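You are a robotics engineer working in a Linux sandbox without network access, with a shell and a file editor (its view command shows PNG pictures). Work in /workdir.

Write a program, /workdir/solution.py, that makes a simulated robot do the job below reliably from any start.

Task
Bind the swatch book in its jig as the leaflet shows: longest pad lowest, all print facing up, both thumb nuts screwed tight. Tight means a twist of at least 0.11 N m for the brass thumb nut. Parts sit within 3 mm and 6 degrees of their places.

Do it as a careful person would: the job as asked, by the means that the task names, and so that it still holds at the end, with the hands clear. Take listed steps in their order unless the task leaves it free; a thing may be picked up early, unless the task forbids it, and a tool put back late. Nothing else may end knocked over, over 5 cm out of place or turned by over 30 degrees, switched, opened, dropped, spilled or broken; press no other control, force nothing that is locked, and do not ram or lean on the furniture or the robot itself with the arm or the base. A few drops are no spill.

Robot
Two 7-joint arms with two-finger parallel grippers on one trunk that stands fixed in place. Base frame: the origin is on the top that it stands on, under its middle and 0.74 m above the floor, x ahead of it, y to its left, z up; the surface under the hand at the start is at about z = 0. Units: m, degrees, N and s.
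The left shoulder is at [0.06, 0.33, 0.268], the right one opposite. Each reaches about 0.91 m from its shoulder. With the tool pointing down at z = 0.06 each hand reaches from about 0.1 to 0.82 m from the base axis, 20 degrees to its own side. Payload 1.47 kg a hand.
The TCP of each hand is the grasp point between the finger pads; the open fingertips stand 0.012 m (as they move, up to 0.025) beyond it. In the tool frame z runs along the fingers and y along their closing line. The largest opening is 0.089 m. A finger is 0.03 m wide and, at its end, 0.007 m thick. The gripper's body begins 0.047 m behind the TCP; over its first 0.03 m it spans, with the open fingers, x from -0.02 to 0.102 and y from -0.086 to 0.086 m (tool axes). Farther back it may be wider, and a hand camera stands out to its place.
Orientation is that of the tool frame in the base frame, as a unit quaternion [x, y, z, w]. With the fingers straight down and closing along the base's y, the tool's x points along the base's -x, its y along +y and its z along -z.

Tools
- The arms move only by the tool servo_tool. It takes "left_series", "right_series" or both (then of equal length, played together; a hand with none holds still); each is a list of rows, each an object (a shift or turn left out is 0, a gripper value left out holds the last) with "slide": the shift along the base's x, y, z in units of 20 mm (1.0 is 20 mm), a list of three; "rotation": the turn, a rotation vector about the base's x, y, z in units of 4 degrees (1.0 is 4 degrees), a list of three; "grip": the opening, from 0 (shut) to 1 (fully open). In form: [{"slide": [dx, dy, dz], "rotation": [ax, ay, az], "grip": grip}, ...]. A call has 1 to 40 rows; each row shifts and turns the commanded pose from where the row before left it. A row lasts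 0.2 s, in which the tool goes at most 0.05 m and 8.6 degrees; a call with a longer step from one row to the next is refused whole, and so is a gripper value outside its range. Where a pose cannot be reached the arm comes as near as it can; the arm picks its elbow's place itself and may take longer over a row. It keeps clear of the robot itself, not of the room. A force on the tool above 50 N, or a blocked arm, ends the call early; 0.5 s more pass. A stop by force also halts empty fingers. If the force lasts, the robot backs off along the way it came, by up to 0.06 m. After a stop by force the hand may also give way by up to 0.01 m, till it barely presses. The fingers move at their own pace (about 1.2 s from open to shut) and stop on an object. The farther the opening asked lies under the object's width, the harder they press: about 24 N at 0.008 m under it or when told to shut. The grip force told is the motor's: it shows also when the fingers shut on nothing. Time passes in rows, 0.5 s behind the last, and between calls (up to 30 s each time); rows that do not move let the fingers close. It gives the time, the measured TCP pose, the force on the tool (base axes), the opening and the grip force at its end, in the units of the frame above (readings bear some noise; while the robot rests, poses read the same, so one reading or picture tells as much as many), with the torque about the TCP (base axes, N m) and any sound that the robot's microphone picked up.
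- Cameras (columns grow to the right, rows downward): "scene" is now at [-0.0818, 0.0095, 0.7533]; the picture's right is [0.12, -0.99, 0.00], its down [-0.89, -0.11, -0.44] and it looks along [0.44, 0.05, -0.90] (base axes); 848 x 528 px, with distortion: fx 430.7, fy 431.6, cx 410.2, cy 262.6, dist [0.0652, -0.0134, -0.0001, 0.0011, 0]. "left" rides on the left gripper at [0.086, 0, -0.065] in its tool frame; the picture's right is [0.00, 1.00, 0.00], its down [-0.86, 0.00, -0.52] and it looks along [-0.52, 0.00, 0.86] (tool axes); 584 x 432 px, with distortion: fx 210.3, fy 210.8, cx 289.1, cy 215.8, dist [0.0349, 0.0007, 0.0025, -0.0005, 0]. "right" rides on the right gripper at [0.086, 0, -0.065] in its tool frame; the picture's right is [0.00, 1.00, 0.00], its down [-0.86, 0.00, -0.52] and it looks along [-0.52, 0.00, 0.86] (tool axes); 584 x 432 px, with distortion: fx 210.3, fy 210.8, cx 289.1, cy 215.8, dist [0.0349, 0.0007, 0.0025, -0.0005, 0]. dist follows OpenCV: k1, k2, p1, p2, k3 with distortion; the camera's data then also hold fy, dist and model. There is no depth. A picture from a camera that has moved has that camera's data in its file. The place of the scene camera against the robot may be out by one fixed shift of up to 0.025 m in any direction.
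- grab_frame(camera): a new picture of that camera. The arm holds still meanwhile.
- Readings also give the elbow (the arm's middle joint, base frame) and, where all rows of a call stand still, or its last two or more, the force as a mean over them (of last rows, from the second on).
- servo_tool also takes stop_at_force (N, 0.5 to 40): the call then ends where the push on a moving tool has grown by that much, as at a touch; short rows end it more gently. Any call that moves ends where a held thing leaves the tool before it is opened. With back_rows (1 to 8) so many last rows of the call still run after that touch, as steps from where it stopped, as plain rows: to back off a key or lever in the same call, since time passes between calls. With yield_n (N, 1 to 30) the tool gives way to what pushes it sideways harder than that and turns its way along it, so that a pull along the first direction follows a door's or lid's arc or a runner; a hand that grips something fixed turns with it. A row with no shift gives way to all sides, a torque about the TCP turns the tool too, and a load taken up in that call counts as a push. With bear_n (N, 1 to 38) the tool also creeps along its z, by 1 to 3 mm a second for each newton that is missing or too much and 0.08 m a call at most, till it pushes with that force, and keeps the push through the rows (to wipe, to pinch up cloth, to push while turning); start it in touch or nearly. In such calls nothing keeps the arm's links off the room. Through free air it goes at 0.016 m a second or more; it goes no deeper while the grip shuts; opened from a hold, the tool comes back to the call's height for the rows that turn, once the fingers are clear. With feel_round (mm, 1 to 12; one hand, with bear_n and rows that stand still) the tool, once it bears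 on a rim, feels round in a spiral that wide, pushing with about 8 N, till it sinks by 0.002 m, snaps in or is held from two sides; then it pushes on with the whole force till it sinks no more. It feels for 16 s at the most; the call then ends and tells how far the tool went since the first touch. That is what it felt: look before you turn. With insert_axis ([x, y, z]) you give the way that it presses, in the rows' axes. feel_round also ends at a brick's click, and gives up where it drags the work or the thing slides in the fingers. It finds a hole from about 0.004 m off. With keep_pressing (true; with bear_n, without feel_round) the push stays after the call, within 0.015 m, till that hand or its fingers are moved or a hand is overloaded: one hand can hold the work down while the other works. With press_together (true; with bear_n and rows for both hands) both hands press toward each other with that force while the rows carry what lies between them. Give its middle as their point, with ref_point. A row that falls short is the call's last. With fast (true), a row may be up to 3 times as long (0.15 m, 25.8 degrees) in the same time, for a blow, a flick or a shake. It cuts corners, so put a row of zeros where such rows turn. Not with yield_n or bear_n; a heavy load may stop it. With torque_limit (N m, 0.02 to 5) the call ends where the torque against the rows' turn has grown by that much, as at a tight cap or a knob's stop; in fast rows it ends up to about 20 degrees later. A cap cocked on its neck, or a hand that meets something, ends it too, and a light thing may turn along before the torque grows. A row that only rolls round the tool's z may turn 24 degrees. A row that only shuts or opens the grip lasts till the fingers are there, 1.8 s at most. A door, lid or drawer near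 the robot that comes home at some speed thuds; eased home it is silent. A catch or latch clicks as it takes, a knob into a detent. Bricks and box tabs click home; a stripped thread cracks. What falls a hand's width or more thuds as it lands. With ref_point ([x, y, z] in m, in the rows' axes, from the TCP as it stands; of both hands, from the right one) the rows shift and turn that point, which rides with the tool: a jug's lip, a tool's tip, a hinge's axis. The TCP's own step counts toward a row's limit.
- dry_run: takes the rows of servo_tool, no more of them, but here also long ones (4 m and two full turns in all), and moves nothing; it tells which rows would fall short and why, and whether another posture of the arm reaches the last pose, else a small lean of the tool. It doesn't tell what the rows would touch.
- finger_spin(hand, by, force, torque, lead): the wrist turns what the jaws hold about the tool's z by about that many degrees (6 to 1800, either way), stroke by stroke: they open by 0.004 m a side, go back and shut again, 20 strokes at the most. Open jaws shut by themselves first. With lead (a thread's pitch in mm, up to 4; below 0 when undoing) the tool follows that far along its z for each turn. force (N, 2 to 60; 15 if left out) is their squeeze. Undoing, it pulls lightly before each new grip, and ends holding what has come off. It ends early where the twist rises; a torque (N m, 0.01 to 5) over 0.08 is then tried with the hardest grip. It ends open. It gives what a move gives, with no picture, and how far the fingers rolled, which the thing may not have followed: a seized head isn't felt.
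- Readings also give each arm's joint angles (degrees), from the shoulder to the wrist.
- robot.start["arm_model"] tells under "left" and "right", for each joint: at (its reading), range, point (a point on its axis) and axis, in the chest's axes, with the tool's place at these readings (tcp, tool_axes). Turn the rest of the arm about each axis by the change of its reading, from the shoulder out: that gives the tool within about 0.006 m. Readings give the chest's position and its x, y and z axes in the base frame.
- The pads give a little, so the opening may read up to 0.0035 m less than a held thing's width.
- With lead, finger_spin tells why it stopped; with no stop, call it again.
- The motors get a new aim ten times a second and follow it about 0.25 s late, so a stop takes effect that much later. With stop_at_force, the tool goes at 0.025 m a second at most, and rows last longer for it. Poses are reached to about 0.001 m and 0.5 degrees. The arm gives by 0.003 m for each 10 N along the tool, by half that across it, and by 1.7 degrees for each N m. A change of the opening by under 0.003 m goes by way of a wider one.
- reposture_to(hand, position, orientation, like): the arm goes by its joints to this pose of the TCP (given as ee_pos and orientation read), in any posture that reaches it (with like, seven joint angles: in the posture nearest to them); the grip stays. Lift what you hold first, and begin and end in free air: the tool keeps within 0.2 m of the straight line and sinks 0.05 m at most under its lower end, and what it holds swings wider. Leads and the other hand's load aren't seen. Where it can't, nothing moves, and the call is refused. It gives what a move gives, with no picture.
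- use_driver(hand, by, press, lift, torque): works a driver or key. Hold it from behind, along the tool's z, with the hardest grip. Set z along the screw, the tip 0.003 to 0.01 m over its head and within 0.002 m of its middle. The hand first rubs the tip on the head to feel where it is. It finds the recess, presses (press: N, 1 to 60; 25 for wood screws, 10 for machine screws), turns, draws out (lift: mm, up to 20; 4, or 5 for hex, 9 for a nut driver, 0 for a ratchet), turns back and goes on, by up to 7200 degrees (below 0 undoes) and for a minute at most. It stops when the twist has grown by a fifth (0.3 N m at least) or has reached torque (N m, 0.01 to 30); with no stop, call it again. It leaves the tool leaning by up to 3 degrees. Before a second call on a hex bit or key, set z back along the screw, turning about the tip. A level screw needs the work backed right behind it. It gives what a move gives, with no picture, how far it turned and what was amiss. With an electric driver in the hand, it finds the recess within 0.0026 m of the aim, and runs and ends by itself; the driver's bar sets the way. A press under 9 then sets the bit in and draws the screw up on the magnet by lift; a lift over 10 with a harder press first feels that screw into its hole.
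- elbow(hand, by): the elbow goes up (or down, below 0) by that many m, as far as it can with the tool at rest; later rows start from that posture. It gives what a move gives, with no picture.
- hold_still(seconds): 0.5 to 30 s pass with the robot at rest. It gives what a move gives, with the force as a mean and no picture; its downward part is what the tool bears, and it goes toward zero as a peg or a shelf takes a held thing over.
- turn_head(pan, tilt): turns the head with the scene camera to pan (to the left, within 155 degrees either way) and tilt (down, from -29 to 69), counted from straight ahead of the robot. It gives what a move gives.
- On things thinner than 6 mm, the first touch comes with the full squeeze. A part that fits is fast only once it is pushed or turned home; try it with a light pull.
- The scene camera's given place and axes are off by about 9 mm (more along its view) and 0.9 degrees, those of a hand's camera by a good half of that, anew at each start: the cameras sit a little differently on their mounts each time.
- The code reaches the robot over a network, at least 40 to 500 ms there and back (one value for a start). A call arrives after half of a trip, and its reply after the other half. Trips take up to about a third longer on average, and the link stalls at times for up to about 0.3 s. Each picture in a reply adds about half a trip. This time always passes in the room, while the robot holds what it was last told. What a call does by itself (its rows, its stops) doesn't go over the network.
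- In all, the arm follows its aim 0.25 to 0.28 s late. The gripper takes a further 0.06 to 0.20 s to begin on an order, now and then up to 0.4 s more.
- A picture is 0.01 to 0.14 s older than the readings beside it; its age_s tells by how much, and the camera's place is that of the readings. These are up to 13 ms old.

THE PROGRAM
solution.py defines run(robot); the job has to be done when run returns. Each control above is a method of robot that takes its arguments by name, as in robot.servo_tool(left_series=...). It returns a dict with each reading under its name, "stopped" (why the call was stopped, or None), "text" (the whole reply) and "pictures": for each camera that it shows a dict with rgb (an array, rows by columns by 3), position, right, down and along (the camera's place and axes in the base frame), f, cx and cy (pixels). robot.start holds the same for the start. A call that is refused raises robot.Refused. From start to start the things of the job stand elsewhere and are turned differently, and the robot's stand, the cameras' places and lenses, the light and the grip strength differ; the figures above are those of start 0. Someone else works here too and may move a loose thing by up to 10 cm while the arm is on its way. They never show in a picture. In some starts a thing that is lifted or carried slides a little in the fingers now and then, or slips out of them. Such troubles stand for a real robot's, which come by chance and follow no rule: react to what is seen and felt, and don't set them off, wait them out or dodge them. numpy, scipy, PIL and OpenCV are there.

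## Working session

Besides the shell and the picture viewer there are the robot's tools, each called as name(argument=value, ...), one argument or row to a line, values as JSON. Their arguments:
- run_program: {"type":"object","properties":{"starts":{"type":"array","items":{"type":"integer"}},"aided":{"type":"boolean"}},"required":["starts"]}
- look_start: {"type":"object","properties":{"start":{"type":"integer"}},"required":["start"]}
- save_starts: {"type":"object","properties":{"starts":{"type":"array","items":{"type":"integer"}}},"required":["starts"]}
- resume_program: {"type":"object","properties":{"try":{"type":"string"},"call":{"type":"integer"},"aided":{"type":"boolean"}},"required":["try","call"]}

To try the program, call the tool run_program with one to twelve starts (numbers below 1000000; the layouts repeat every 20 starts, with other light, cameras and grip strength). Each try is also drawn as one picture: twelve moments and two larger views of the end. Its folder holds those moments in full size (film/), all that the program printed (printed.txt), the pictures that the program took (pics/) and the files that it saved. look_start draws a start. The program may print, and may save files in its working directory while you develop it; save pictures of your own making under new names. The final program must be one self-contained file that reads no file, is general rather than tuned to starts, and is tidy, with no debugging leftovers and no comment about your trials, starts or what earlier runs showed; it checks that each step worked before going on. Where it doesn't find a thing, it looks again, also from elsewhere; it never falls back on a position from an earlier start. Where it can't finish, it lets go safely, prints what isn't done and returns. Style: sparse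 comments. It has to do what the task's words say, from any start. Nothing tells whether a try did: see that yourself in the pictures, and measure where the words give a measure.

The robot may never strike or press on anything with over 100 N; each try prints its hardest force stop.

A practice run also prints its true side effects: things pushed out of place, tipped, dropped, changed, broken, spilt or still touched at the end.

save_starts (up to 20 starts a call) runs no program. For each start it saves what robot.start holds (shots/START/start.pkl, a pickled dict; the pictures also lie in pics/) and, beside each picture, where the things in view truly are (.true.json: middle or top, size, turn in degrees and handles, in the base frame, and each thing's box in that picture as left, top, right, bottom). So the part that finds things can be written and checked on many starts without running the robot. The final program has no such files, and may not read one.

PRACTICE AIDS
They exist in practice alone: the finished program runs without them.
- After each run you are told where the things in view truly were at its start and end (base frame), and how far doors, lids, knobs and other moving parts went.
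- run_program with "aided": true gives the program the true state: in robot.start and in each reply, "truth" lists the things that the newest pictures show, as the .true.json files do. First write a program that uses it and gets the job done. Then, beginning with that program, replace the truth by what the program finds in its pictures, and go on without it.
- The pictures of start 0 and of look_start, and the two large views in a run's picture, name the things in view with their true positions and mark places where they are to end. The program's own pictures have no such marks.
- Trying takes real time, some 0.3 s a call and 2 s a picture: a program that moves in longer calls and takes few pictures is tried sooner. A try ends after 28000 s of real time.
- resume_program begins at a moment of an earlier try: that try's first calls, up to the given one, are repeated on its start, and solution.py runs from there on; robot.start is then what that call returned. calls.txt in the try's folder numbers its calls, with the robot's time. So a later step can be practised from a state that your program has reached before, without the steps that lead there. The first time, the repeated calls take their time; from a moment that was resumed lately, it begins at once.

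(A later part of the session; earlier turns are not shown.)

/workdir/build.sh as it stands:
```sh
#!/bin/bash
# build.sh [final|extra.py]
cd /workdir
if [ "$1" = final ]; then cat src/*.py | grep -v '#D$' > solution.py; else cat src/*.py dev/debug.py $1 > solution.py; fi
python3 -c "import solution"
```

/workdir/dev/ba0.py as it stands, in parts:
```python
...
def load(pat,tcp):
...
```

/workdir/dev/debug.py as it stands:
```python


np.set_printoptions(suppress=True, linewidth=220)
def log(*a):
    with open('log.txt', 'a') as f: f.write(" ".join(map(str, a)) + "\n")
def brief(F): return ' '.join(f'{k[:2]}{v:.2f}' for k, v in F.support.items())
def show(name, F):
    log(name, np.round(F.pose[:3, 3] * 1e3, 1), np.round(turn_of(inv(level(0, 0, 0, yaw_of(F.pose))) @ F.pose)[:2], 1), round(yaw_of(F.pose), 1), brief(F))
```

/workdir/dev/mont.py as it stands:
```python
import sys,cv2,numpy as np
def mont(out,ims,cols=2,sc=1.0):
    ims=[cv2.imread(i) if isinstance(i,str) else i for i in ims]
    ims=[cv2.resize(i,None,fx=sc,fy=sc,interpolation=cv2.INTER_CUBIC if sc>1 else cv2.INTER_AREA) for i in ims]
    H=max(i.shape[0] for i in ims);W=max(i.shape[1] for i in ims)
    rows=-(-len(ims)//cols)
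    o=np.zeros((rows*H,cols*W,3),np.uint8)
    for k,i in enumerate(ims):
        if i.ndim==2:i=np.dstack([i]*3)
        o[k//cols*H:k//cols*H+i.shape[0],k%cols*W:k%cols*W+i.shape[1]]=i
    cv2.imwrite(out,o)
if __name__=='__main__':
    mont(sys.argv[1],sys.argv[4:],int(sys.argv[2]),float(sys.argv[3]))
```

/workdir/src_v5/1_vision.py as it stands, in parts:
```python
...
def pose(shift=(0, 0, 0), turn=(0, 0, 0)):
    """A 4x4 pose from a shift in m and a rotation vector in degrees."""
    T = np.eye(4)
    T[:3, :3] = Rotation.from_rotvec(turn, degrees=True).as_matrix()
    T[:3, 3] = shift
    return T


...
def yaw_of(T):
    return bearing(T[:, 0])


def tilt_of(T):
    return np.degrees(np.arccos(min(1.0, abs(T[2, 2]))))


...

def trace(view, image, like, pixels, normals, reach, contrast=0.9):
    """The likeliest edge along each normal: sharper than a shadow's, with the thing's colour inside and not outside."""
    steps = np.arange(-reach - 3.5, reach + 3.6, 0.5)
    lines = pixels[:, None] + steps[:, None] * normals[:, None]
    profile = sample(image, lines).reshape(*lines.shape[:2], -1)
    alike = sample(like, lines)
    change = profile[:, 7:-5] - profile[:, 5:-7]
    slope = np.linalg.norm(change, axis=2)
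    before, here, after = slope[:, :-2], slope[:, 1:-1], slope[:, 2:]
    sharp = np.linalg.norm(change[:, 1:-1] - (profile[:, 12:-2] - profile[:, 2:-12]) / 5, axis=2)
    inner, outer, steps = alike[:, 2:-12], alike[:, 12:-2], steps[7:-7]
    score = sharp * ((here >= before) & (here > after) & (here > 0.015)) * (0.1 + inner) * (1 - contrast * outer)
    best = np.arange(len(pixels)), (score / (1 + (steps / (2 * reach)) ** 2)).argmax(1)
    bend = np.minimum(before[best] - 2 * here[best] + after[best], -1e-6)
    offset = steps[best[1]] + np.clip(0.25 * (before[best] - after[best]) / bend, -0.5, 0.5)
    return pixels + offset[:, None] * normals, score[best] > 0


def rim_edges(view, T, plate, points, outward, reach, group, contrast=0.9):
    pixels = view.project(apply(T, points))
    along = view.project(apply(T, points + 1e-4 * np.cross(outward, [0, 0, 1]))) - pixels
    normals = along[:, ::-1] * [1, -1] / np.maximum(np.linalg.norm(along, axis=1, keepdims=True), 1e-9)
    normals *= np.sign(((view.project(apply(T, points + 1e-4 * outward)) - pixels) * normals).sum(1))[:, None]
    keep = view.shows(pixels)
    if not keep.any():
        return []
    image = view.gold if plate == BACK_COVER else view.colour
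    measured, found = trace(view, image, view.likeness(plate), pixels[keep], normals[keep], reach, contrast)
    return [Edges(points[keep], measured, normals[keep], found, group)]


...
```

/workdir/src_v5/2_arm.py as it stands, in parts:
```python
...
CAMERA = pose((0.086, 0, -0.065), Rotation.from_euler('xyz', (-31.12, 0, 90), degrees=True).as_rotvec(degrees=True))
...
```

run_program(
  starts=[21,34,8],
  aided=true,
)

```text
start 21: the program ran to its end; ended at 2040 s after 964 calls; force stops 0; side effects: none; picture: runs/047_start21/film.png
truly, at the start (base frame, m): purple card pad middle [0.295, -0.314, 0.014], turned -100.0 degrees; blue card pad middle [0.37, 0.271, 0.014], turned -99.0 degrees; green card pad middle [0.192, 0.298, 0.014], turned -99.0 degrees; yellow card pad middle [0.384, -0.329, 0.014], turned -100.0 degrees; orange card pad middle [0.281, 0.285, 0.014], turned -99.0 degrees; pink card pad middle [0.206, -0.299, 0.014], turned -100.0 degrees; front cover middle [0.404, -0.02, 0.014], turned -116.0 degrees; brass thumb nut middle [0.192, 0.039, 0.007], turned 143.0 degrees; brass thumb nut middle [0.36, 0.439, 0.007], turned 137.0 degrees; leaflet middle [0.6, -0.038, 0.133], turned -88.0 degrees; cover rest middle [0.404, -0.02, 0.006], turned -116.0 degrees; cover board carton middle [0.65, 0.46, 0.045], turned -88.0 degrees; back cover middle [0.26, 0.02, 0.028], turned -90.0 degrees; card rest middle [0.281, 0.285, 0.006], turned -99.0 degrees; card rest middle [0.295, -0.314, 0.006], turned -100.0 degrees
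truly, at the end (base frame, m): purple card pad middle [0.26, 0.024, 0.013], turned -90.0 degrees; blue card pad middle [0.261, 0.033, 0.018], turned -90.0 degrees; green card pad middle [0.261, 0.043, 0.022], turned -90.0 degrees; yellow card pad middle [0.261, 0.052, 0.027], turned -90.0 degrees; orange card pad middle [0.261, 0.062, 0.031], turned -90.0 degrees; pink card pad middle [0.261, 0.071, 0.036], turned -90.0 degrees; front cover middle [0.261, 0.081, 0.039], turned -90.0 degrees; brass thumb nut middle [0.279, 0.109, 0.047], turned 116.0 degrees; brass thumb nut middle [0.241, 0.11, 0.047], turned 108.0 degrees
Setback: the blue pad slipped out of the fingers
Setback: the blue pad slipped out of the fingers
Setback: the green pad slipped out of the fingers
Setback: the green pad was not gripped
Setback: the front cover slipped out of the fingers
Setback: the thumb nut slipped out of the fingers
Setback: the thumb nut slipped out of the fingers
The swatch book is bound and both thumb nuts are tight.

start 34: the program ran to its end; ended at 1715 s after 696 calls; force stops 0; side effects: none; picture: runs/047_start34/film.png
truly, at the start (base frame, m): purple card pad middle [0.233, -0.542, 0.014], turned -118.0 degrees; blue card pad middle [0.36, 0.033, 0.014], turned -112.0 degrees; green card pad middle [0.193, 0.1, 0.014], turned -112.0 degrees; yellow card pad middle [0.312, -0.585, 0.014], turned -118.0 degrees; orange card pad middle [0.276, 0.066, 0.014], turned -112.0 degrees; pink card pad middle [0.154, -0.5, 0.014], turned -118.0 degrees; front cover middle [0.471, -0.26, 0.014], turned -91.0 degrees; brass thumb nut middle [0.457, -0.173, 0.007], turned -98.0 degrees; brass thumb nut middle [0.389, -0.155, 0.007], turned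 131.0 degrees; card rest middle [0.276, 0.066, 0.006], turned -112.0 degrees; back cover middle [0.31, -0.23, 0.028], turned -90.0 degrees; cover rest middle [0.471, -0.26, 0.006], turned -91.0 degrees; leaflet middle [0.636, -0.261, 0.133], turned -91.0 degrees; card rest middle [0.233, -0.542, 0.006], turned -118.0 degrees
truly, at the end (base frame, m): purple card pad middle [0.311, -0.227, 0.013], turned -90.0 degrees; blue card pad middle [0.311, -0.217, 0.018], turned -90.0 degrees; green card pad middle [0.31, -0.208, 0.022], turned -89.0 degrees; yellow card pad middle [0.31, -0.198, 0.027], turned -89.0 degrees; orange card pad middle [0.31, -0.189, 0.031], turned -89.0 degrees; pink card pad middle [0.31, -0.179, 0.036], turned -89.0 degrees; front cover middle [0.31, -0.17, 0.039], turned -89.0 degrees; brass thumb nut middle [0.329, -0.141, 0.047], turned -170.0 degrees; brass thumb nut middle [0.291, -0.141, 0.047], turned 168.0 degrees; card rest middle [0.233, -0.542, 0.006], turned -118.0 degrees
Setback: the purple pad slipped out of the fingers
Setback: the green pad slipped out of the fingers
Setback: the green pad slipped out of the fingers
Setback: the front cover slipped out of the fingers
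Setback: the front cover slipped out of the fingers
The swatch book is bound and both thumb nuts are tight.

start 8: the program ran to its end; ended at 1670 s after 768 calls; force stops 0; side effects: none; picture: runs/047_start8/film.png
truly, at the start (base frame, m): purple card pad middle [0.305, -0.317, 0.014], turned -117.0 degrees; blue card pad middle [0.414, 0.283, 0.014], turned -93.0 degrees; green card pad middle [0.235, 0.292, 0.014], turned -93.0 degrees; yellow card pad middle [0.385, -0.358, 0.014], turned -117.0 degrees; orange card pad middle [0.324, 0.288, 0.014], turned -93.0 degrees; pink card pad middle [0.226, -0.276, 0.014], turned -117.0 degrees; front cover middle [0.44, -0.012, 0.014], turned -96.0 degrees; brass thumb nut middle [0.21, -0.129, 0.007], turned -4.0 degrees; brass thumb nut middle [0.172, -0.124, 0.007], turned -32.0 degrees; cover rest middle [0.44, -0.012, 0.006], turned -96.0 degrees; leaflet middle [0.614, 0.04, 0.133], turned -93.0 degrees; back cover middle [0.31, -0.03, 0.028], turned -90.0 degrees; card rest middle [0.324, 0.288, 0.006], turned -93.0 degrees; card rest middle [0.305, -0.317, 0.006], turned -117.0 degrees
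truly, at the end (base frame, m): purple card pad middle [0.311, -0.027, 0.013], turned -89.0 degrees; blue card pad middle [0.311, -0.017, 0.018], turned -89.0 degrees; green card pad middle [0.311, -0.008, 0.022], turned -90.0 degrees; yellow card pad middle [0.31, 0.001, 0.027], turned -90.0 degrees; orange card pad middle [0.31, 0.011, 0.031], turned -90.0 degrees; pink card pad middle [0.311, 0.021, 0.036], turned -90.0 degrees; front cover middle [0.31, 0.03, 0.039], turned -91.0 degrees; brass thumb nut middle [0.329, 0.059, 0.047], turned 172.0 degrees; brass thumb nut middle [0.291, 0.059, 0.047], turned -37.0 degrees
Setback: the blue pad slipped out of the fingers
Setback: the green pad slipped out of the fingers
Setback: the green pad slipped out of the fingers
Setback: the front cover slipped out of the fingers
Setback: the front cover slipped out of the fingers
Setback: the thumb nut slipped out of the fingers
The swatch book is bound and both thumb nuts are tight.
```

```bash
cd /workdir; for s in 21 34 8; do grep -B3 "SETBACK.*\(pad\|cover\) slipped" runs/047_start$s/log.txt | grep -E "left the tool|taken|level|grip" | cut -c1-60 | tr '\n' '|'; echo; done; echo "hand-overs: $(cat runs/04[4-7]*/log.txt | grep -c '  taken')"
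./build.sh final; grep -nE "\blog\(|\bshow\(|brief\(|#D|open\(|truth" solution.py; awk 'length>120 {print "long: "FNR}' solution.py; wc -l solution.py; python3 -m pyflakes solution.py 2>&1 | head; python3 - <<'E'
import ast,re
s=open('/workdir/solution.py').read(); t=ast.parse(s)
names=[n.name for n in ast.walk(t) if isinstance(n,(ast.FunctionDef,ast.ClassDef))]+[x.id for n in t.body if isinstance(n,ast.Assign) for tg in n.targets for x in ast.walk(tg) if isinstance(x,ast.Name)]
print('unused:',[n for n in set(names) if len(re.findall(r'\b'+n+r'\b',s))<2])
for f in ast.walk(t):
    if isinstance(f,ast.FunctionDef):
        st={n.id for n in ast.walk(f) if isinstance(n,ast.Name) and isinstance(n.ctx,ast.Store)}|{a.arg for a in f.args.args}
        ld={n.id for n in ast.walk(f) if isinstance(n,ast.Name) and isinstance(n.ctx,ast.Load)}
        if st-ld-{'_','self'}: print(f.name,st-ld-{'_','self'})
E
grep -n "#" solution.py | cut -c1-150
```

```text
    left 120.5 [0.3704 0.2722 0.2404] [ 0.2  0.  -0.6] ['sto|  level left [0.391 0.016 0.171] [26.9, 14.2, -14.6, 146.2, |  grip [-0.5 -0.7 -0.6] 0.058 [-0.9 -0.1  1.1]|    left 170.2 [0.2926 0.0981 0.1008] [0.2 0.1 0.5] ['stoppe|    left 292.5 [0.3906 0.3298 0.2389] [-0.1 -0.6  0.4] ['sto|  level left [0.39  0.016 0.16 ] [24.7, 16.6, -12.4, 145.8, |  grip [-0.5  1.1 -1.1] 0.058 [-2.   1.6  6.4]|    left 992.9 [0.3914 0.3272 0.2389] [-0.4 -0.3  0.2] ['sto|  level left [0.391 0.017 0.119] [18.9, 24.8, -7.0, 142.8, 1|
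  grip [-0.5  1.  -0.4] 0.058 [0.6 0.4 0.3]|    right 100.7 [ 0.2458 -0.4891  0.1024] [-1.1  1.   0. ] [|    left 262.0 [0.3896 0.0478 0.1551] [-1.4  0.5 -1.8] ['sto|  level left [0.39  0.048 0.155] [27.2, 2.3, -13.5, 148.3, 9|  grip [ 1.9  0.7 -1.3] 0.0585 [ 0.3 -0.6 -0.1]|    right 436.7 [ 0.3955 -0.0819  0.2397] [ 0.3  0.6 -1. ] [|  level right [ 0.39  -0.015  0.163] [23.9, 16.3, -11.6, 145|    right 815.1 [ 0.3997 -0.2609  0.2403] [-0.6  0.3 -0.7] [|  level right [ 0.389 -0.018  0.122] [16.9, 24.6, -5.3, 143.|    right 857.0 [ 0.3948 -0.2935  0.2443] [0.2 0.  0. ] ['st|  level right [ 0.39  -0.015  0.123] [3.1, 24.2, 9.0, 142.7,|
    left 157.2 [0.3233 0.0128 0.111 ] [-0.5  0.6  0.3] ['sto|    left 218.3 [0.3903 0.2035 0.1755] [0.1 0.2 0.1] ['stoppe|  level left [0.39  0.203 0.176] [12.4, -19.0, 8.1, 144.8, 3|    left 247.0 [0.3945 0.2009 0.2066] [ 1.4 -1.4  4. ] ['sto|  level left [0.39  0.016 0.159] [24.3, 16.6, -12.1, 145.6, |    right 755.8 [ 0.3895 -0.1832  0.1313] [-0.3 -0.5 -1. ] [|  level right [ 0.389 -0.183  0.131] [13.9, -12.8, 10.0, 147|  grip [-1.   0.4 -1.8] 0.0582 [-0.8  0.   8.3]|    left 864.0 [0.3233 0.2006 0.2429] [-0.7  1.  -0.3] ['sto|  level left [0.389 0.017 0.119] [44.2, 28.7, -31.8, 143.8, |
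hand-overs: 75
1578 solution.py
python3.13: No module named pyflakes
unused: []
trace {'view'}
12:# A plate's frame lies on its top face midway between the holes; x points to the near end.
28:# A nut's frame lies in its middle; z points to its closed top.
174:# Points of a model, where their edges lie in the picture, the outward normals there, and whether each was found.
215:        if group == 'tail' and 'pad' in plate.name:  # the print runs too close to that edge
281:# support: for each group of edges, the share that lies where the fitted model has it.
330:# score: 1 for a whole thing of the right size, less for a piece of one.
352:                pictured = ramp(centre[0], 0.52, 0.6)  # so far ahead it is more likely a drawing in the leaflet
631:NEAREST = 0.22  # closer to its base, an arm may run out of elbow travel on its way down
634:PITCH, THREAD_LENGTH = 0.8, 4.6  # mm
635:SNUG, TIGHT = 0.14, 0.18  # N m
636:# The jig's parts in the back cover's frame: from x, to x, half width, height.
638:BITE, GIVE = 0.006, 0.0025  # how far the fingertips go below a plate's top, and may press on what is under it
639:TAPER = 0.16  # how much thicker a finger gets, for its length
640:CLOSING = (WIDTH, 0.066, 0.073)  # openings that the fingers pass as they close on a plate
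765:    # Getting about and finding things
842:    # The jig
910:    # Pads and cover
1312:    # Thumb nuts
1503:        # A nut that has caught must not be lifted again: it would take the book along.
```

```bash
cd /workdir; sed -i 's/def trace(view, image/def trace(image/; s/= trace(view, /= trace(/' src/1_vision.py; grep -n "trace(" src/*.py; ./build.sh final; grep -cE "\blog\(|\bshow\(|brief\(|#D" solution.py; md5sum solution.py; cp solution.py dev/final_a.py
```

```text
src/1_vision.py:178:def trace(image, like, pixels, normals, reach, contrast=0.9):
src/1_vision.py:205:    measured, found = trace(image, view.likeness(plate), pixels[keep], normals[keep], reach, contrast)
src/1_vision.py:256:    measured, found = trace(view.gold, view.brass, view.project(apply(T, points)), normals, reach)
0
ee7b47909bd10f8d37455d2e24b5c5a4  solution.py
```

run_program(
  starts=[44,45,46,47,48,49,50,51,52,53,54,55],
)

```text
start 44: the program ran to its end; ended at 868 s after 342 calls; force stops 0; side effects: none; picture: runs/048_start44/film.png
truly, at the start (base frame, m): purple card pad middle [0.419, -0.298, 0.014], turned -77.0 degrees; blue card pad middle [0.365, 0.282, 0.014], turned -118.0 degrees; green card pad middle [0.206, 0.367, 0.014], turned -118.0 degrees; yellow card pad middle [0.507, -0.278, 0.014], turned -77.0 degrees; orange card pad middle [0.285, 0.325, 0.014], turned -118.0 degrees; pink card pad middle [0.332, -0.318, 0.014], turned -77.0 degrees; front cover middle [0.439, -0.03, 0.014], turned -111.0 degrees; brass thumb nut middle [0.512, -0.005, 0.007], turned 134.0 degrees; brass thumb nut middle [0.5, 0.123, 0.007], turned -41.0 degrees; cover rest middle [0.439, -0.03, 0.006], turned -111.0 degrees; back cover middle [0.31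, 0.02, 0.028], turned -90.0 degrees; card rest middle [0.285, 0.325, 0.006], turned -118.0 degrees; cover board carton middle [0.7, 0.46, 0.045], turned -88.0 degrees; leaflet middle [0.655, 0.034, 0.133], turned -90.0 degrees; card rest middle [0.419, -0.298, 0.006], turned -77.0 degrees
truly, at the end (base frame, m): purple card pad middle [0.31, 0.023, 0.013], turned -90.0 degrees; blue card pad middle [0.31, 0.033, 0.018], turned -90.0 degrees; green card pad middle [0.31, 0.042, 0.022], turned -90.0 degrees; yellow card pad middle [0.31, 0.052, 0.027], turned -90.0 degrees; orange card pad middle [0.31, 0.061, 0.031], turned -90.0 degrees; pink card pad middle [0.31, 0.071, 0.036], turned -90.0 degrees; front cover middle [0.31, 0.08, 0.039], turned -90.0 degrees; brass thumb nut middle [0.291, 0.109, 0.047], turned 46.0 degrees; brass thumb nut middle [0.329, 0.109, 0.047], turned 140.0 degrees
Setback: the purple pad slipped out of the fingers
The swatch book is bound and both thumb nuts are tight.

start 45: the program ran to its end; ended at 858 s after 359 calls; force stops 0; side effects: none; picture: runs/048_start45/film.png
truly, at the start (base frame, m): purple card pad middle [0.451, -0.236, 0.014], turned -94.0 degrees; blue card pad middle [0.374, 0.371, 0.014], turned -78.0 degrees; green card pad middle [0.198, 0.334, 0.014], turned -78.0 degrees; yellow card pad middle [0.541, -0.242, 0.014], turned -94.0 degrees; orange card pad middle [0.286, 0.352, 0.014], turned -78.0 degrees; pink card pad middle [0.361, -0.23, 0.014], turned -94.0 degrees; front cover middle [0.468, 0.022, 0.014], turned -97.0 degrees; brass thumb nut middle [0.328, -0.13, 0.007], turned 130.0 degrees; brass thumb nut middle [0.38, -0.042, 0.007], turned 151.0 degrees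; cover rest middle [0.468, 0.022, 0.006], turned -97.0 degrees; card rest middle [0.286, 0.352, 0.006], turned -78.0 degrees; back cover middle [0.31, 0.07, 0.028], turned -90.0 degrees; leaflet middle [0.645, 0.106, 0.133], turned -96.0 degrees; card rest middle [0.451, -0.236, 0.006], turned -94.0 degrees; cover board carton middle [0.7, 0.51, 0.045], turned -88.0 degrees
truly, at the end (base frame, m): purple card pad middle [0.31, 0.073, 0.013], turned -90.0 degrees; blue card pad middle [0.31, 0.083, 0.018], turned -90.0 degrees; green card pad middle [0.31, 0.092, 0.022], turned -90.0 degrees; yellow card pad middle [0.31, 0.101, 0.027], turned -90.0 degrees; orange card pad middle [0.31, 0.111, 0.031], turned -90.0 degrees; pink card pad middle [0.31, 0.121, 0.036], turned -90.0 degrees; front cover middle [0.31, 0.13, 0.039], turned -90.0 degrees; brass thumb nut middle [0.328, 0.159, 0.047], turned 137.0 degrees; brass thumb nut middle [0.29, 0.158, 0.047], turned 132.0 degrees; card rest middle [0.287, 0.352, 0.006], turned -78.0 degrees
Setback: the pink pad slipped out of the fingers
Setback: the thumb nut has moved
The swatch book is bound and both thumb nuts are tight.

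start 46: the program ran to its end; ended at 833 s after 330 calls; force stops 0; side effects: none; picture: runs/048_start46/film.png
truly, at the start (base frame, m): purple card pad middle [0.315, -0.461, 0.014], turned -77.0 degrees; blue card pad middle [0.333, 0.181, 0.014], turned -76.0 degrees; green card pad middle [0.158, 0.136, 0.014], turned -76.0 degrees; yellow card pad middle [0.403, -0.441, 0.014], turned -77.0 degrees; orange card pad middle [0.246, 0.159, 0.014], turned -76.0 degrees; front cover middle [0.421, -0.138, 0.014], turned -103.0 degrees; brass thumb nut middle [0.233, -0.038, 0.007], turned 166.0 degrees; brass thumb nut middle [0.181, -0.217, 0.007], turned -143.0 degrees; cover rest middle [0.421, -0.138, 0.006], turned -103.0 degrees; back cover middle [0.31, -0.13, 0.028], turned -90.0 degrees; card rest middle [0.315, -0.461, 0.006], turned -77.0 degrees; leaflet middle [0.634, -0.23, 0.133], turned -98.0 degrees; binding post carton middle [0.68, -0.56, 0.025], turned -95.0 degrees; card rest middle [0.246, 0.159, 0.006], turned -76.0 degrees; cover board carton middle [0.7, 0.31, 0.045], turned -88.0 degrees
truly, at the end (base frame, m): purple card pad middle [0.31, -0.128, 0.013], turned -90.0 degrees; blue card pad middle [0.31, -0.118, 0.018], turned -90.0 degrees; green card pad middle [0.31, -0.109, 0.022], turned -90.0 degrees; yellow card pad middle [0.31, -0.099, 0.027], turned -90.0 degrees; orange card pad middle [0.31, -0.09, 0.031], turned -90.0 degrees; pink card pad middle [0.31, -0.08, 0.036], turned -90.0 degrees; front cover middle [0.31, -0.071, 0.039], turned -90.0 degrees; brass thumb nut middle [0.291, -0.041, 0.047], turned -125.0 degrees; brass thumb nut middle [0.329, -0.041, 0.047], turned -169.0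 degrees; card rest middle [0.315, -0.461, 0.006], turned -77.0 degrees
The swatch book is bound and both thumb nuts are tight.

start 47: the program ran to its end; ended at 891 s after 373 calls; force stops 0; side effects: none; picture: runs/048_start47/film.png
truly, at the start (base frame, m): purple card pad middle [0.273, -0.289, 0.014], turned -107.0 degrees; blue card pad middle [0.402, 0.21, 0.014], turned -113.0 degrees; green card pad middle [0.237, 0.282, 0.014], turned -113.0 degrees; yellow card pad middle [0.36, -0.315, 0.014], turned -107.0 degrees; orange card pad middle [0.319, 0.246, 0.014], turned -113.0 degrees; pink card pad middle [0.187, -0.264, 0.014], turned -107.0 degrees; front cover middle [0.423, -0.081, 0.014], turned -78.0 degrees; brass thumb nut middle [0.484, 0.38, 0.007], turned 174.0 degrees; brass thumb nut middle [0.224, 0.052, 0.007], turned 54.0 degrees; card rest middle [0.319, 0.246, 0.006], turned -113.0 degrees; cover rest middle [0.423, -0.081, 0.006], turned -78.0 degrees; back cover middle [0.31, -0.03, 0.028], turned -90.0 degrees; leaflet middle [0.608, -0.034, 0.133], turned -90.0 degrees; card rest middle [0.273, -0.289, 0.006], turned -107.0 degrees; cover board carton middle [0.7, 0.41, 0.045], turned -88.0 degrees
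truly, at the end (base frame, m): purple card pad middle [0.311, -0.026, 0.013], turned -90.0 degrees; blue card pad middle [0.311, -0.017, 0.018], turned -89.0 degrees; green card pad middle [0.311, -0.007, 0.022], turned -89.0 degrees; yellow card pad middle [0.31, 0.002, 0.027], turned -90.0 degrees; orange card pad middle [0.31, 0.012, 0.031], turned -90.0 degrees; pink card pad middle [0.31, 0.021, 0.036], turned -90.0 degrees; front cover middle [0.31, 0.031, 0.039], turned -90.0 degrees; brass thumb nut middle [0.291, 0.059, 0.047], turned 119.0 degrees; brass thumb nut middle [0.329, 0.059, 0.047], turned 140.0 degrees
Setback: the yellow pad slipped out of the fingers
Setback: the orange pad slipped out of the fingers
Setback: the orange pad slipped out of the fingers
Setback: the thumb nut has moved
The swatch book is bound and both thumb nuts are tight.

start 48: the program ran to its end; ended at 784 s after 299 calls; force stops 0; side effects: none; picture: runs/048_start48/film.png
truly, at the start (base frame, m): purple card pad middle [0.305, -0.317, 0.014], turned -117.0 degrees; blue card pad middle [0.414, 0.283, 0.014], turned -93.0 degrees; green card pad middle [0.235, 0.292, 0.014], turned -93.0 degrees; yellow card pad middle [0.385, -0.359, 0.014], turned -117.0 degrees; orange card pad middle [0.325, 0.287, 0.014], turned -93.0 degrees; pink card pad middle [0.225, -0.276, 0.014], turned -117.0 degrees; front cover middle [0.44, -0.012, 0.014], turned -96.0 degrees; brass thumb nut middle [0.21, -0.129, 0.007], turned -4.0 degrees; brass thumb nut middle [0.172, -0.124, 0.007], turned -32.0 degrees; cover rest middle [0.44, -0.012, 0.006], turned -96.0 degrees; leaflet middle [0.614, 0.04, 0.133], turned -93.0 degrees; back cover middle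 [0.31, -0.03, 0.028], turned -90.0 degrees; card rest middle [0.325, 0.287, 0.006], turned -93.0 degrees; card rest middle [0.305, -0.317, 0.006], turned -117.0 degrees
truly, at the end (base frame, m): purple card pad middle [0.311, -0.026, 0.013], turned -90.0 degrees; blue card pad middle [0.31, -0.017, 0.018], turned -90.0 degrees; green card pad middle [0.31, -0.007, 0.022], turned -90.0 degrees; yellow card pad middle [0.311, 0.002, 0.027], turned -90.0 degrees; orange card pad middle [0.31, 0.012, 0.031], turned -90.0 degrees; pink card pad middle [0.311, 0.021, 0.036], turned -90.0 degrees; front cover middle [0.311, 0.031, 0.039], turned -90.0 degrees; brass thumb nut middle [0.291, 0.059, 0.047], turned 63.0 degrees; brass thumb nut middle [0.329, 0.059, 0.047], turned 26.0 degrees
The swatch book is bound and both thumb nuts are tight.

start 49: the program ran to its end; ended at 1139 s after 609 calls; force stops 0; side effects: none; picture: runs/048_start49/film.png
truly, at the start (base frame, m): purple card pad middle [0.309, -0.459, 0.014], turned -106.0 degrees; blue card pad middle [0.269, 0.086, 0.014], turned -110.0 degrees; green card pad middle [0.099, 0.148, 0.014], turned -110.0 degrees; yellow card pad middle [0.395, -0.484, 0.014], turned -106.0 degrees; orange card pad middle [0.184, 0.117, 0.014], turned -110.0 degrees; pink card pad middle [0.222, -0.434, 0.014], turned -106.0 degrees; front cover middle [0.425, -0.269, 0.014], turned -68.0 degrees; brass thumb nut middle [0.168, -0.167, 0.007], turned -80.0 degrees; brass thumb nut middle [0.366, 0.141, 0.007], turned 113.0 degrees; cover rest middle [0.425, -0.269, 0.006], turned -68.0 degrees; leaflet middle [0.606, -0.231, 0.133], turned -86.0 degrees; card rest middle [0.309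, -0.459, 0.006], turned -106.0 degrees; back cover middle [0.26, -0.18, 0.028], turned -90.0 degrees; card rest middle [0.184, 0.117, 0.006], turned -110.0 degrees; binding post carton middle [0.63, -0.61, 0.025], turned -95.0 degrees; cover board carton middle [0.65, 0.26, 0.045], turned -88.0 degrees
truly, at the end (base frame, m): purple card pad middle [0.261, -0.177, 0.013], turned -90.0 degrees; blue card pad middle [0.261, -0.167, 0.018], turned -90.0 degrees; green card pad middle [0.261, -0.157, 0.022], turned -90.0 degrees; yellow card pad middle [0.261, -0.148, 0.027], turned -90.0 degrees; orange card pad middle [0.261, -0.138, 0.031], turned -90.0 degrees; pink card pad middle [0.26, -0.129, 0.036], turned -90.0 degrees; front cover middle [0.26, -0.119, 0.039], turned -90.0 degrees; brass thumb nut middle [0.279, -0.09, 0.047], turned -42.0 degrees; brass thumb nut middle [0.241, -0.091, 0.047], turned 101.0 degrees; card rest middle [0.309, -0.459, 0.006], turned -106.0 degrees
Setback: the blue pad slipped out of the fingers
Setback: the blue pad has moved
Setback: the green pad was not gripped
Setback: the green pad was not gripped
Setback: the green pad was not gripped
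Setback: the thumb nut slipped out of the fingers
Setback: the thumb nut slipped out of the fingers
Setback: the thumb nut slipped out of the fingers
Setback: the thumb nut slipped out of the fingers
Setback: the thumb nut slipped out of the fingers
Setback: the thumb nut slipped out of the fingers
The swatch book is bound and both thumb nuts are tight.

start 50: the program ran to its end; ended at 781 s after 337 calls; force stops 0; side effects: none; picture: runs/048_start50/film.png
truly, at the start (base frame, m): purple card pad middle [0.4, -0.249, 0.014], turned -78.0 degrees; blue card pad middle [0.488, 0.321, 0.014], turned -82.0 degrees; green card pad middle [0.309, 0.297, 0.014], turned -82.0 degrees; yellow card pad middle [0.488, -0.231, 0.014], turned -78.0 degrees; orange card pad middle [0.399, 0.309, 0.014], turned -82.0 degrees; pink card pad middle [0.311, -0.267, 0.014], turned -78.0 degrees; front cover middle [0.47, 0.058, 0.014], turned -62.0 degrees; brass thumb nut middle [0.392, 0.142, 0.007], turned -52.0 degrees; brass thumb nut middle [0.163, 0.085, 0.007], turned 93.0 degrees; leaflet middle [0.669, -0.095, 0.133], turned -89.0 degrees; cover rest middle [0.47, 0.058, 0.006], turned -62.0 degrees; back cover middle [0.31, 0.02, 0.028], turned -90.0 degrees; card rest middle [0.399, 0.309, 0.006], turned -82.0 degrees; card rest middle [0.4, -0.249, 0.006], turned -78.0 degrees
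truly, at the end (base frame, m): purple card pad middle [0.311, 0.022, 0.013], turned -90.0 degrees; blue card pad middle [0.311, 0.032, 0.018], turned -90.0 degrees; green card pad middle [0.311, 0.041, 0.022], turned -90.0 degrees; yellow card pad middle [0.311, 0.051, 0.027], turned -90.0 degrees; orange card pad middle [0.31, 0.061, 0.031], turned -89.0 degrees; pink card pad middle [0.31, 0.07, 0.036], turned -89.0 degrees; front cover middle [0.31, 0.08, 0.039], turned -89.0 degrees; brass thumb nut middle [0.291, 0.109, 0.047], turned 43.0 degrees; brass thumb nut middle [0.329, 0.109, 0.047], turned 159.0 degrees
Setback: the purple pad slipped out of the fingers
Setback: the thumb nut has moved
The swatch book is bound and both thumb nuts are tight.

start 51: the program ran to its end; ended at 807 s after 299 calls; force stops 0; side effects: none; picture: runs/048_start51/film.png
truly, at the start (base frame, m): purple card pad middle [0.357, -0.217, 0.014], turned -77.0 degrees; blue card pad middle [0.54, 0.354, 0.014], turned -106.0 degrees; green card pad middle [0.368, 0.404, 0.014], turned -106.0 degrees; yellow card pad middle [0.445, -0.197, 0.014], turned -77.0 degrees; orange card pad middle [0.454, 0.379, 0.014], turned -106.0 degrees; pink card pad middle [0.27, -0.237, 0.014], turned -77.0 degrees; front cover middle [0.426, 0.081, 0.014], turned -67.0 degrees; brass thumb nut middle [0.218, -0.037, 0.007], turned -77.0 degrees; brass thumb nut middle [0.474, 0.181, 0.007], turned 14.0 degrees; leaflet middle [0.662, -0.014, 0.133], turned -88.0 degrees; cover rest middle [0.426, 0.081, 0.006], turned -67.0 degrees; back cover middle [0.31, 0.07, 0.028], turned -90.0 degrees; card rest middle [0.357, -0.217, 0.006], turned -77.0 degrees
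truly, at the end (base frame, m): purple card pad middle [0.309, 0.073, 0.013], turned -90.0 degrees; blue card pad middle [0.309, 0.083, 0.018], turned -90.0 degrees; green card pad middle [0.309, 0.092, 0.022], turned -90.0 degrees; yellow card pad middle [0.309, 0.102, 0.027], turned -90.0 degrees; orange card pad middle [0.309, 0.111, 0.031], turned -90.0 degrees; pink card pad middle [0.309, 0.121, 0.036], turned -90.0 degrees; front cover middle [0.309, 0.13, 0.039], turned -90.0 degrees; brass thumb nut middle [0.29, 0.159, 0.047], turned -3.0 degrees; brass thumb nut middle [0.328, 0.16, 0.047], turned -157.0 degrees
The swatch book is bound and both thumb nuts are tight.

start 52: the program ran to its end; ended at 760 s after 308 calls; force stops 0; side effects: none; picture: runs/048_start52/film.png
truly, at the start (base frame, m): purple card pad middle [0.326, -0.351, 0.014], turned -103.0 degrees; blue card pad middle [0.435, 0.281, 0.014], turned -109.0 degrees; green card pad middle [0.264, 0.339, 0.014], turned -109.0 degrees; yellow card pad middle [0.414, -0.371, 0.014], turned -103.0 degrees; orange card pad middle [0.35, 0.31, 0.014], turned -109.0 degrees; pink card pad middle [0.238, -0.331, 0.014], turned -103.0 degrees; front cover middle [0.465, -0.044, 0.014], turned -96.0 degrees; brass thumb nut middle [0.168, -0.007, 0.007], turned 71.0 degrees; brass thumb nut middle [0.393, -0.042, 0.007], turned -22.0 degrees; back cover middle [0.31, -0.03, 0.028], turned -90.0 degrees; cover rest middle [0.465, -0.044, 0.006], turned -96.0 degrees; card rest middle [0.35, 0.31, 0.006], turned -109.0 degrees; leaflet middle [0.63, -0.09, 0.133], turned -93.0 degrees; card rest middle [0.326, -0.351, 0.006], turned -103.0 degrees; cover board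 carton middle [0.7, 0.41, 0.045], turned -88.0 degrees
truly, at the end (base frame, m): purple card pad middle [0.311, -0.026, 0.013], turned -90.0 degrees; blue card pad middle [0.311, -0.017, 0.018], turned -89.0 degrees; green card pad middle [0.311, -0.007, 0.022], turned -90.0 degrees; yellow card pad middle [0.311, 0.002, 0.027], turned -89.0 degrees; orange card pad middle [0.311, 0.011, 0.031], turned -89.0 degrees; pink card pad middle [0.311, 0.021, 0.036], turned -89.0 degrees; front cover middle [0.311, 0.031, 0.039], turned -89.0 degrees; brass thumb nut middle [0.329, 0.06, 0.047], turned 45.0 degrees; brass thumb nut middle [0.291, 0.059, 0.047], turned -107.0 degrees; card rest middle [0.326, -0.351, 0.006], turned -103.0 degrees
Setback: the purple pad slipped out of the fingers
The swatch book is bound and both thumb nuts are tight.

start 53: the program ran to its end; ended at 823 s after 305 calls; force stops 0; side effects: none; picture: runs/048_start53/film.png
truly, at the start (base frame, m): purple card pad middle [0.245, -0.466, 0.014], turned -83.0 degrees; blue card pad middle [0.414, 0.188, 0.014], turned -82.0 degrees; green card pad middle [0.236, 0.163, 0.014], turned -82.0 degrees; yellow card pad middle [0.335, -0.455, 0.014], turned -83.0 degrees; orange card pad middle [0.325, 0.176, 0.014], turned -82.0 degrees; pink card pad middle [0.156, -0.478, 0.014], turned -83.0 degrees; front cover middle [0.433, -0.161, 0.014], turned -71.0 degrees; brass thumb nut middle [0.355, -0.299, 0.007], turned -139.0 degrees; brass thumb nut middle [0.5, -0.033, 0.007], turned 61.0 degrees; leaflet middle [0.664, -0.048, 0.133], turned -92.0 degrees; cover rest middle [0.433, -0.161, 0.006], turned -71.0 degrees; card rest middle [0.325,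 0.176, 0.006], turned -82.0 degrees; back cover middle [0.31, -0.13, 0.028], turned -90.0 degrees; card rest middle [0.245, -0.466, 0.006], turned -83.0 degrees; cover board carton middle [0.7, 0.31, 0.045], turned -88.0 degrees; binding post carton middle [0.68, -0.56, 0.025], turned -95.0 degrees
truly, at the end (base frame, m): purple card pad middle [0.31, -0.126, 0.013], turned -91.0 degrees; blue card pad middle [0.31, -0.118, 0.018], turned -91.0 degrees; green card pad middle [0.311, -0.108, 0.022], turned -90.0 degrees; yellow card pad middle [0.311, -0.098, 0.027], turned -90.0 degrees; orange card pad middle [0.311, -0.089, 0.031], turned -90.0 degrees; pink card pad middle [0.311, -0.08, 0.036], turned -90.0 degrees; front cover middle [0.311, -0.07, 0.039], turned -90.0 degrees; brass thumb nut middle [0.33, -0.041, 0.047], turned -129.0 degrees; brass thumb nut middle [0.292, -0.041, 0.047], turned -10.0 degrees; card rest middle [0.245, -0.466, 0.006], turned -83.0 degrees
The swatch book is bound and both thumb nuts are tight.

start 54: the program ran to its end; ended at 363 s after 241 calls; force stops 0; side effects: none; picture: runs/048_start54/film.png
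truly, at the start (base frame, m): purple card pad middle [0.233, -0.542, 0.014], turned -118.0 degrees; blue card pad middle [0.36, 0.033, 0.014], turned -112.0 degrees; green card pad middle [0.193, 0.1, 0.014], turned -112.0 degrees; yellow card pad middle [0.312, -0.585, 0.014], turned -118.0 degrees; orange card pad middle [0.276, 0.066, 0.014], turned -112.0 degrees; pink card pad middle [0.153, -0.5, 0.014], turned -118.0 degrees; front cover middle [0.471, -0.26, 0.014], turned -91.0 degrees; brass thumb nut middle [0.457, -0.173, 0.007], turned -98.0 degrees; brass thumb nut middle [0.389, -0.155, 0.007], turned 131.0 degrees; card rest middle [0.233, -0.542, 0.006], turned -118.0 degrees; leaflet middle [0.636, -0.261, 0.133], turned -91.0 degrees; card rest middle [0.276, 0.066, 0.006], turned -112.0 degrees; cover rest middle [0.471, -0.26, 0.006], turned -91.0 degrees; cover board carton middle [0.7, 0.21, 0.045], turned -88.0 degrees; back cover middle [0.31, -0.23, 0.028], turned -90.0 degrees
truly, at the end (base frame, m): purple card pad middle [0.31, -0.226, 0.013], turned -90.0 degrees; blue card pad middle [0.31, -0.217, 0.018], turned -91.0 degrees; green card pad middle [0.256, -0.102, 0.009], turned -122.0 degrees; yellow card pad middle [0.312, -0.585, 0.014], turned -118.0 degrees; orange card pad middle [0.267, 0.066, 0.014], turned -110.0 degrees; pink card pad middle [0.153, -0.5, 0.014], turned -118.0 degrees; front cover middle [0.471, -0.26, 0.014], turned -91.0 degrees; brass thumb nut middle [0.457, -0.173, 0.007], turned -98.0 degrees; brass thumb nut middle [0.389, -0.155, 0.007], turned 131.0 degrees; card rest middle [0.233, -0.542, 0.006], turned -118.0 degrees
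Setback: the green pad slipped out of the fingers
Setback: the green pad was not gripped
Setback: the green pad was not gripped
Setback: the green pad was not gripped
Setback: the green pad was not gripped
Setback: the green pad was not gripped
Setback: the green pad was not gripped
Setback: the green pad slipped out of the fingers
Setback: the green pad slipped out of the fingers
Stopped: the green pad slipped out of the fingers. Not done: placing the green pad, placing the yellow pad, placing the orange pad, placing the pink pad, placing the front cover, tightening 2 of the 2 thumb nuts.

start 55: the program ran to its end; ended at 765 s after 316 calls; force stops 0; side effects: none; picture: runs/048_start55/film.png
truly, at the start (base frame, m): purple card pad middle [0.255, -0.207, 0.014], turned -69.0 degrees; blue card pad middle [0.44, 0.38, 0.014], turned -85.0 degrees; green card pad middle [0.261, 0.364, 0.014], turned -85.0 degrees; yellow card pad middle [0.339, -0.174, 0.014], turned -69.0 degrees; orange card pad middle [0.35, 0.372, 0.014], turned -85.0 degrees; pink card pad middle [0.171, -0.24, 0.014], turned -69.0 degrees; front cover middle [0.376, 0.103, 0.014], turned -94.0 degrees; brass thumb nut middle [0.334, 0.221, 0.007], turned 179.0 degrees; brass thumb nut middle [0.18, 0.193, 0.007], turned 109.0 degrees; card rest middle [0.35, 0.372, 0.006], turned -85.0 degrees; leaflet middle [0.603, 0.047, 0.133], turned -94.0 degrees; cover rest middle [0.376, 0.103, 0.006], turned -94.0 degrees; back cover middle [0.26, 0.07, 0.028], turned -90.0 degrees; card rest middle [0.255, -0.207, 0.006], turned -69.0 degrees; cover board carton middle [0.65, 0.51, 0.045], turned -88.0 degrees
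truly, at the end (base frame, m): purple card pad middle [0.26, 0.073, 0.013], turned -90.0 degrees; blue card pad middle [0.261, 0.083, 0.018], turned -90.0 degrees; green card pad middle [0.261, 0.092, 0.022], turned -90.0 degrees; yellow card pad middle [0.261, 0.102, 0.027], turned -90.0 degrees; orange card pad middle [0.26, 0.111, 0.031], turned -90.0 degrees; pink card pad middle [0.26, 0.121, 0.036], turned -90.0 degrees; front cover middle [0.261, 0.131, 0.039], turned -90.0 degrees; brass thumb nut middle [0.279, 0.16, 0.047], turned -110.0 degrees; brass thumb nut middle [0.241, 0.16, 0.047], turned -94.0 degrees; card rest middle [0.35, 0.372, 0.006], turned -85.0 degrees
The swatch book is bound and both thumb nuts are tight.
```

```bash
cd /workdir; cp -r src src_v6; cat dev/at.py | head -20; sed -n '95,241p' runs/048_start54/calls.txt | cut -c1-110 | head -8; python3 - <<'E'
exec(open('dev/util.py').read())
d='runs/048_start54'
L=[]
for f in sorted(glob.glob(d+'/pics/*.png')):
    side=f.split('_')[-1][:-4]
    if side=='scene': continue
    j=json.load(open(f[:-4]+'.json')); G=pose(j['position']);G[:3,:3]=np.array([j['right'],j['down'],j['along']]).T; G=G@inv(CAMERA)
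    L.append((f,side,G))
print(' | '.join(f"{os.path.basename(f)[:5]} {np.round(G[:3,3]*1e3).astype(int).tolist()} y{round(yaw_of(G))} t{round(tilt_of(G))}" for f,side,G in L[-44:]))
E
```

```text
# at.py run out t1 t2 ... : the pictures taken first after these robot times
import sys,glob,os
sys.path.insert(0,'/workdir/dev')
from mont import mont
d=sys.argv[1]
ps=[f for f in sorted(glob.glob(d+'/pics/*.png')) if not os.path.basename(f).startswith('000')]
cs=[l.split() for l in open(d+'/calls.txt') if 'grab_frame' in l]
import re
ts=[float(re.search(r'([\d.]+) ?s',' '.join(c))[1]) for c in cs]
out=[]
for t in sys.argv[3:]:
    k=0
    if '+' in t: t,k=t.split('+')
    i=next(i for i,x in enumerate(ts) if x>=float(t))+int(k); out.append(ps[i]); print(ps[i],cs[i][:3])
mont('v/a.png',out,int(sys.argv[2]),1.0 if len(out)<5 else 0.75)
95 151.4 s grab_frame
96 151.9 s dry_run
97 153.4 s servo_tool
98 155.4 s servo_tool
99 156.5 s servo_tool
100 158.7 s servo_tool
101 159.8 s servo_tool
102 162.1 s servo_tool
028_r [317, -177, 88] y89 t0 | 030_r [314, -221, 84] y90 t0 | 037_l [311, -217, 151] y90 t0 | 040_l [269, -154, 118] y10 t1 | 045_l [309, -141, 88] y90 t0 | 047_l [309, -190, 86] y90 t0 | 049_l [309, -228, 86] y90 t0 | 056_r [237, -537, 132] y62 t0 | 059_r [234, -541, 66] y62 t1 | 069_r [312, -229, 99] y89 t0 | 072_r [311, -229, 78] y90 t1 | 077_r [311, -228, 33] y90 t1 | 081_r [311, -227, 99] y90 t0 | 088_l [379, 45, 131] y68 t0 | 091_l [357, 32, 68] y68 t1 | 100_l [314, -219, 98] y90 t1 | 103_l [311, -218, 78] y90 t0 | 108_l [311, -217, 38] y90 t0 | 111_l [310, -219, 100] y90 t1 | 113_l [208, 108, 127] y68 t0 | 117_l [194, 98, 67] y68 t0 | 126_l [212, 46, 101] y71 t0 | 129_l [213, 48, 132] y71 t0 | 133_l [208, 58, 67] y70 t1 | 144_l [207, 57, 129] y70 t1 | 147_l [217, 78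, 67] y70 t0 | 158_l [209, 57, 131] y69 t1 | 166_l [181, 65, 129] y70 t0 | 169_l [209, 58, 65] y69 t0 | 181_l [207, 58, 128] y70 t1 | 184_l [219, 76, 67] y70 t0 | 194_l [210, 58, 131] y70 t0 | 203_l [209, 115, 128] y70 t0 | 206_l [218, 112, 67] y70 t0 | 219_l [220, 115, 129] y70 t0 | 222_l [229, 134, 67] y71 t0 | 234_l [222, 110, 130] y71 t0 | 243_l [197, 106, 131] y71 t0 | 246_l [197, 108, 66] y71 t0 | 254_l [281, -115, 102] y83 t0 | 260_r [279, -118, 129] y83 t1 | 262_r [338, -125, 129] y83 t0 | 267_r [238, -94, 65] y67 t16 | 275_r [258, -93, 97] y67 t0
```

View /workdir/runs/048_start54/film.png

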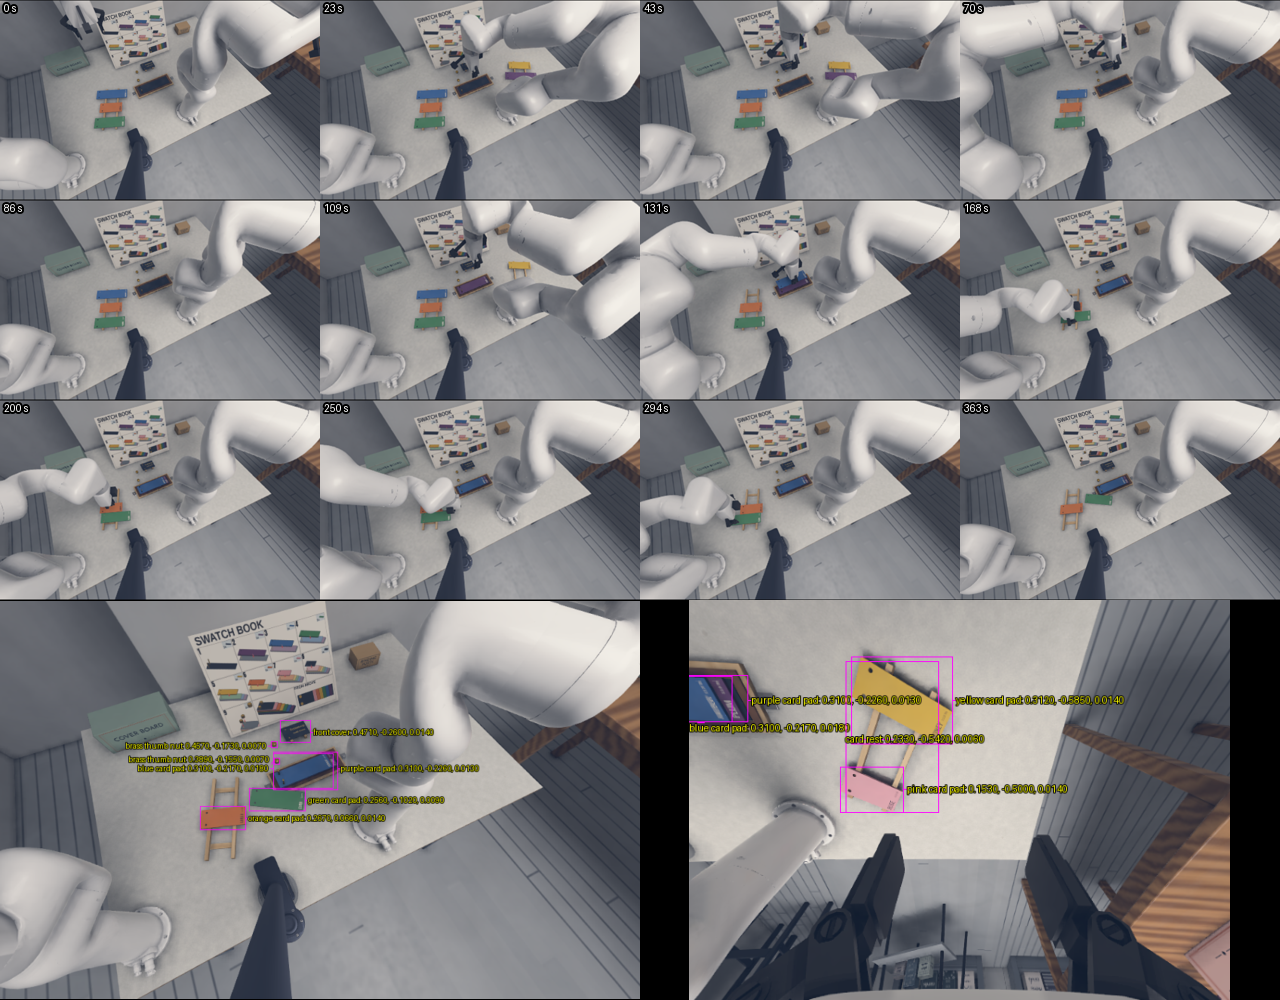

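```bash
cd /workdir; python3 - <<'E'
import cv2,numpy as np,glob
ims=[]
for n in (129,133,147,169,184,206,222,246):
    im=cv2.imread(glob.glob(f'runs/048_start54/pics/{n}_*.png')[0])[20:380,142:442]
    cv2.putText(im,str(n),(5,20),0,0.6,(0,0,255),2); ims.append(im)
cv2.imwrite('v/a.png',np.vstack([np.hstack(ims[:4]),np.hstack(ims[4:])]))
E
```

```text
(no output)
```

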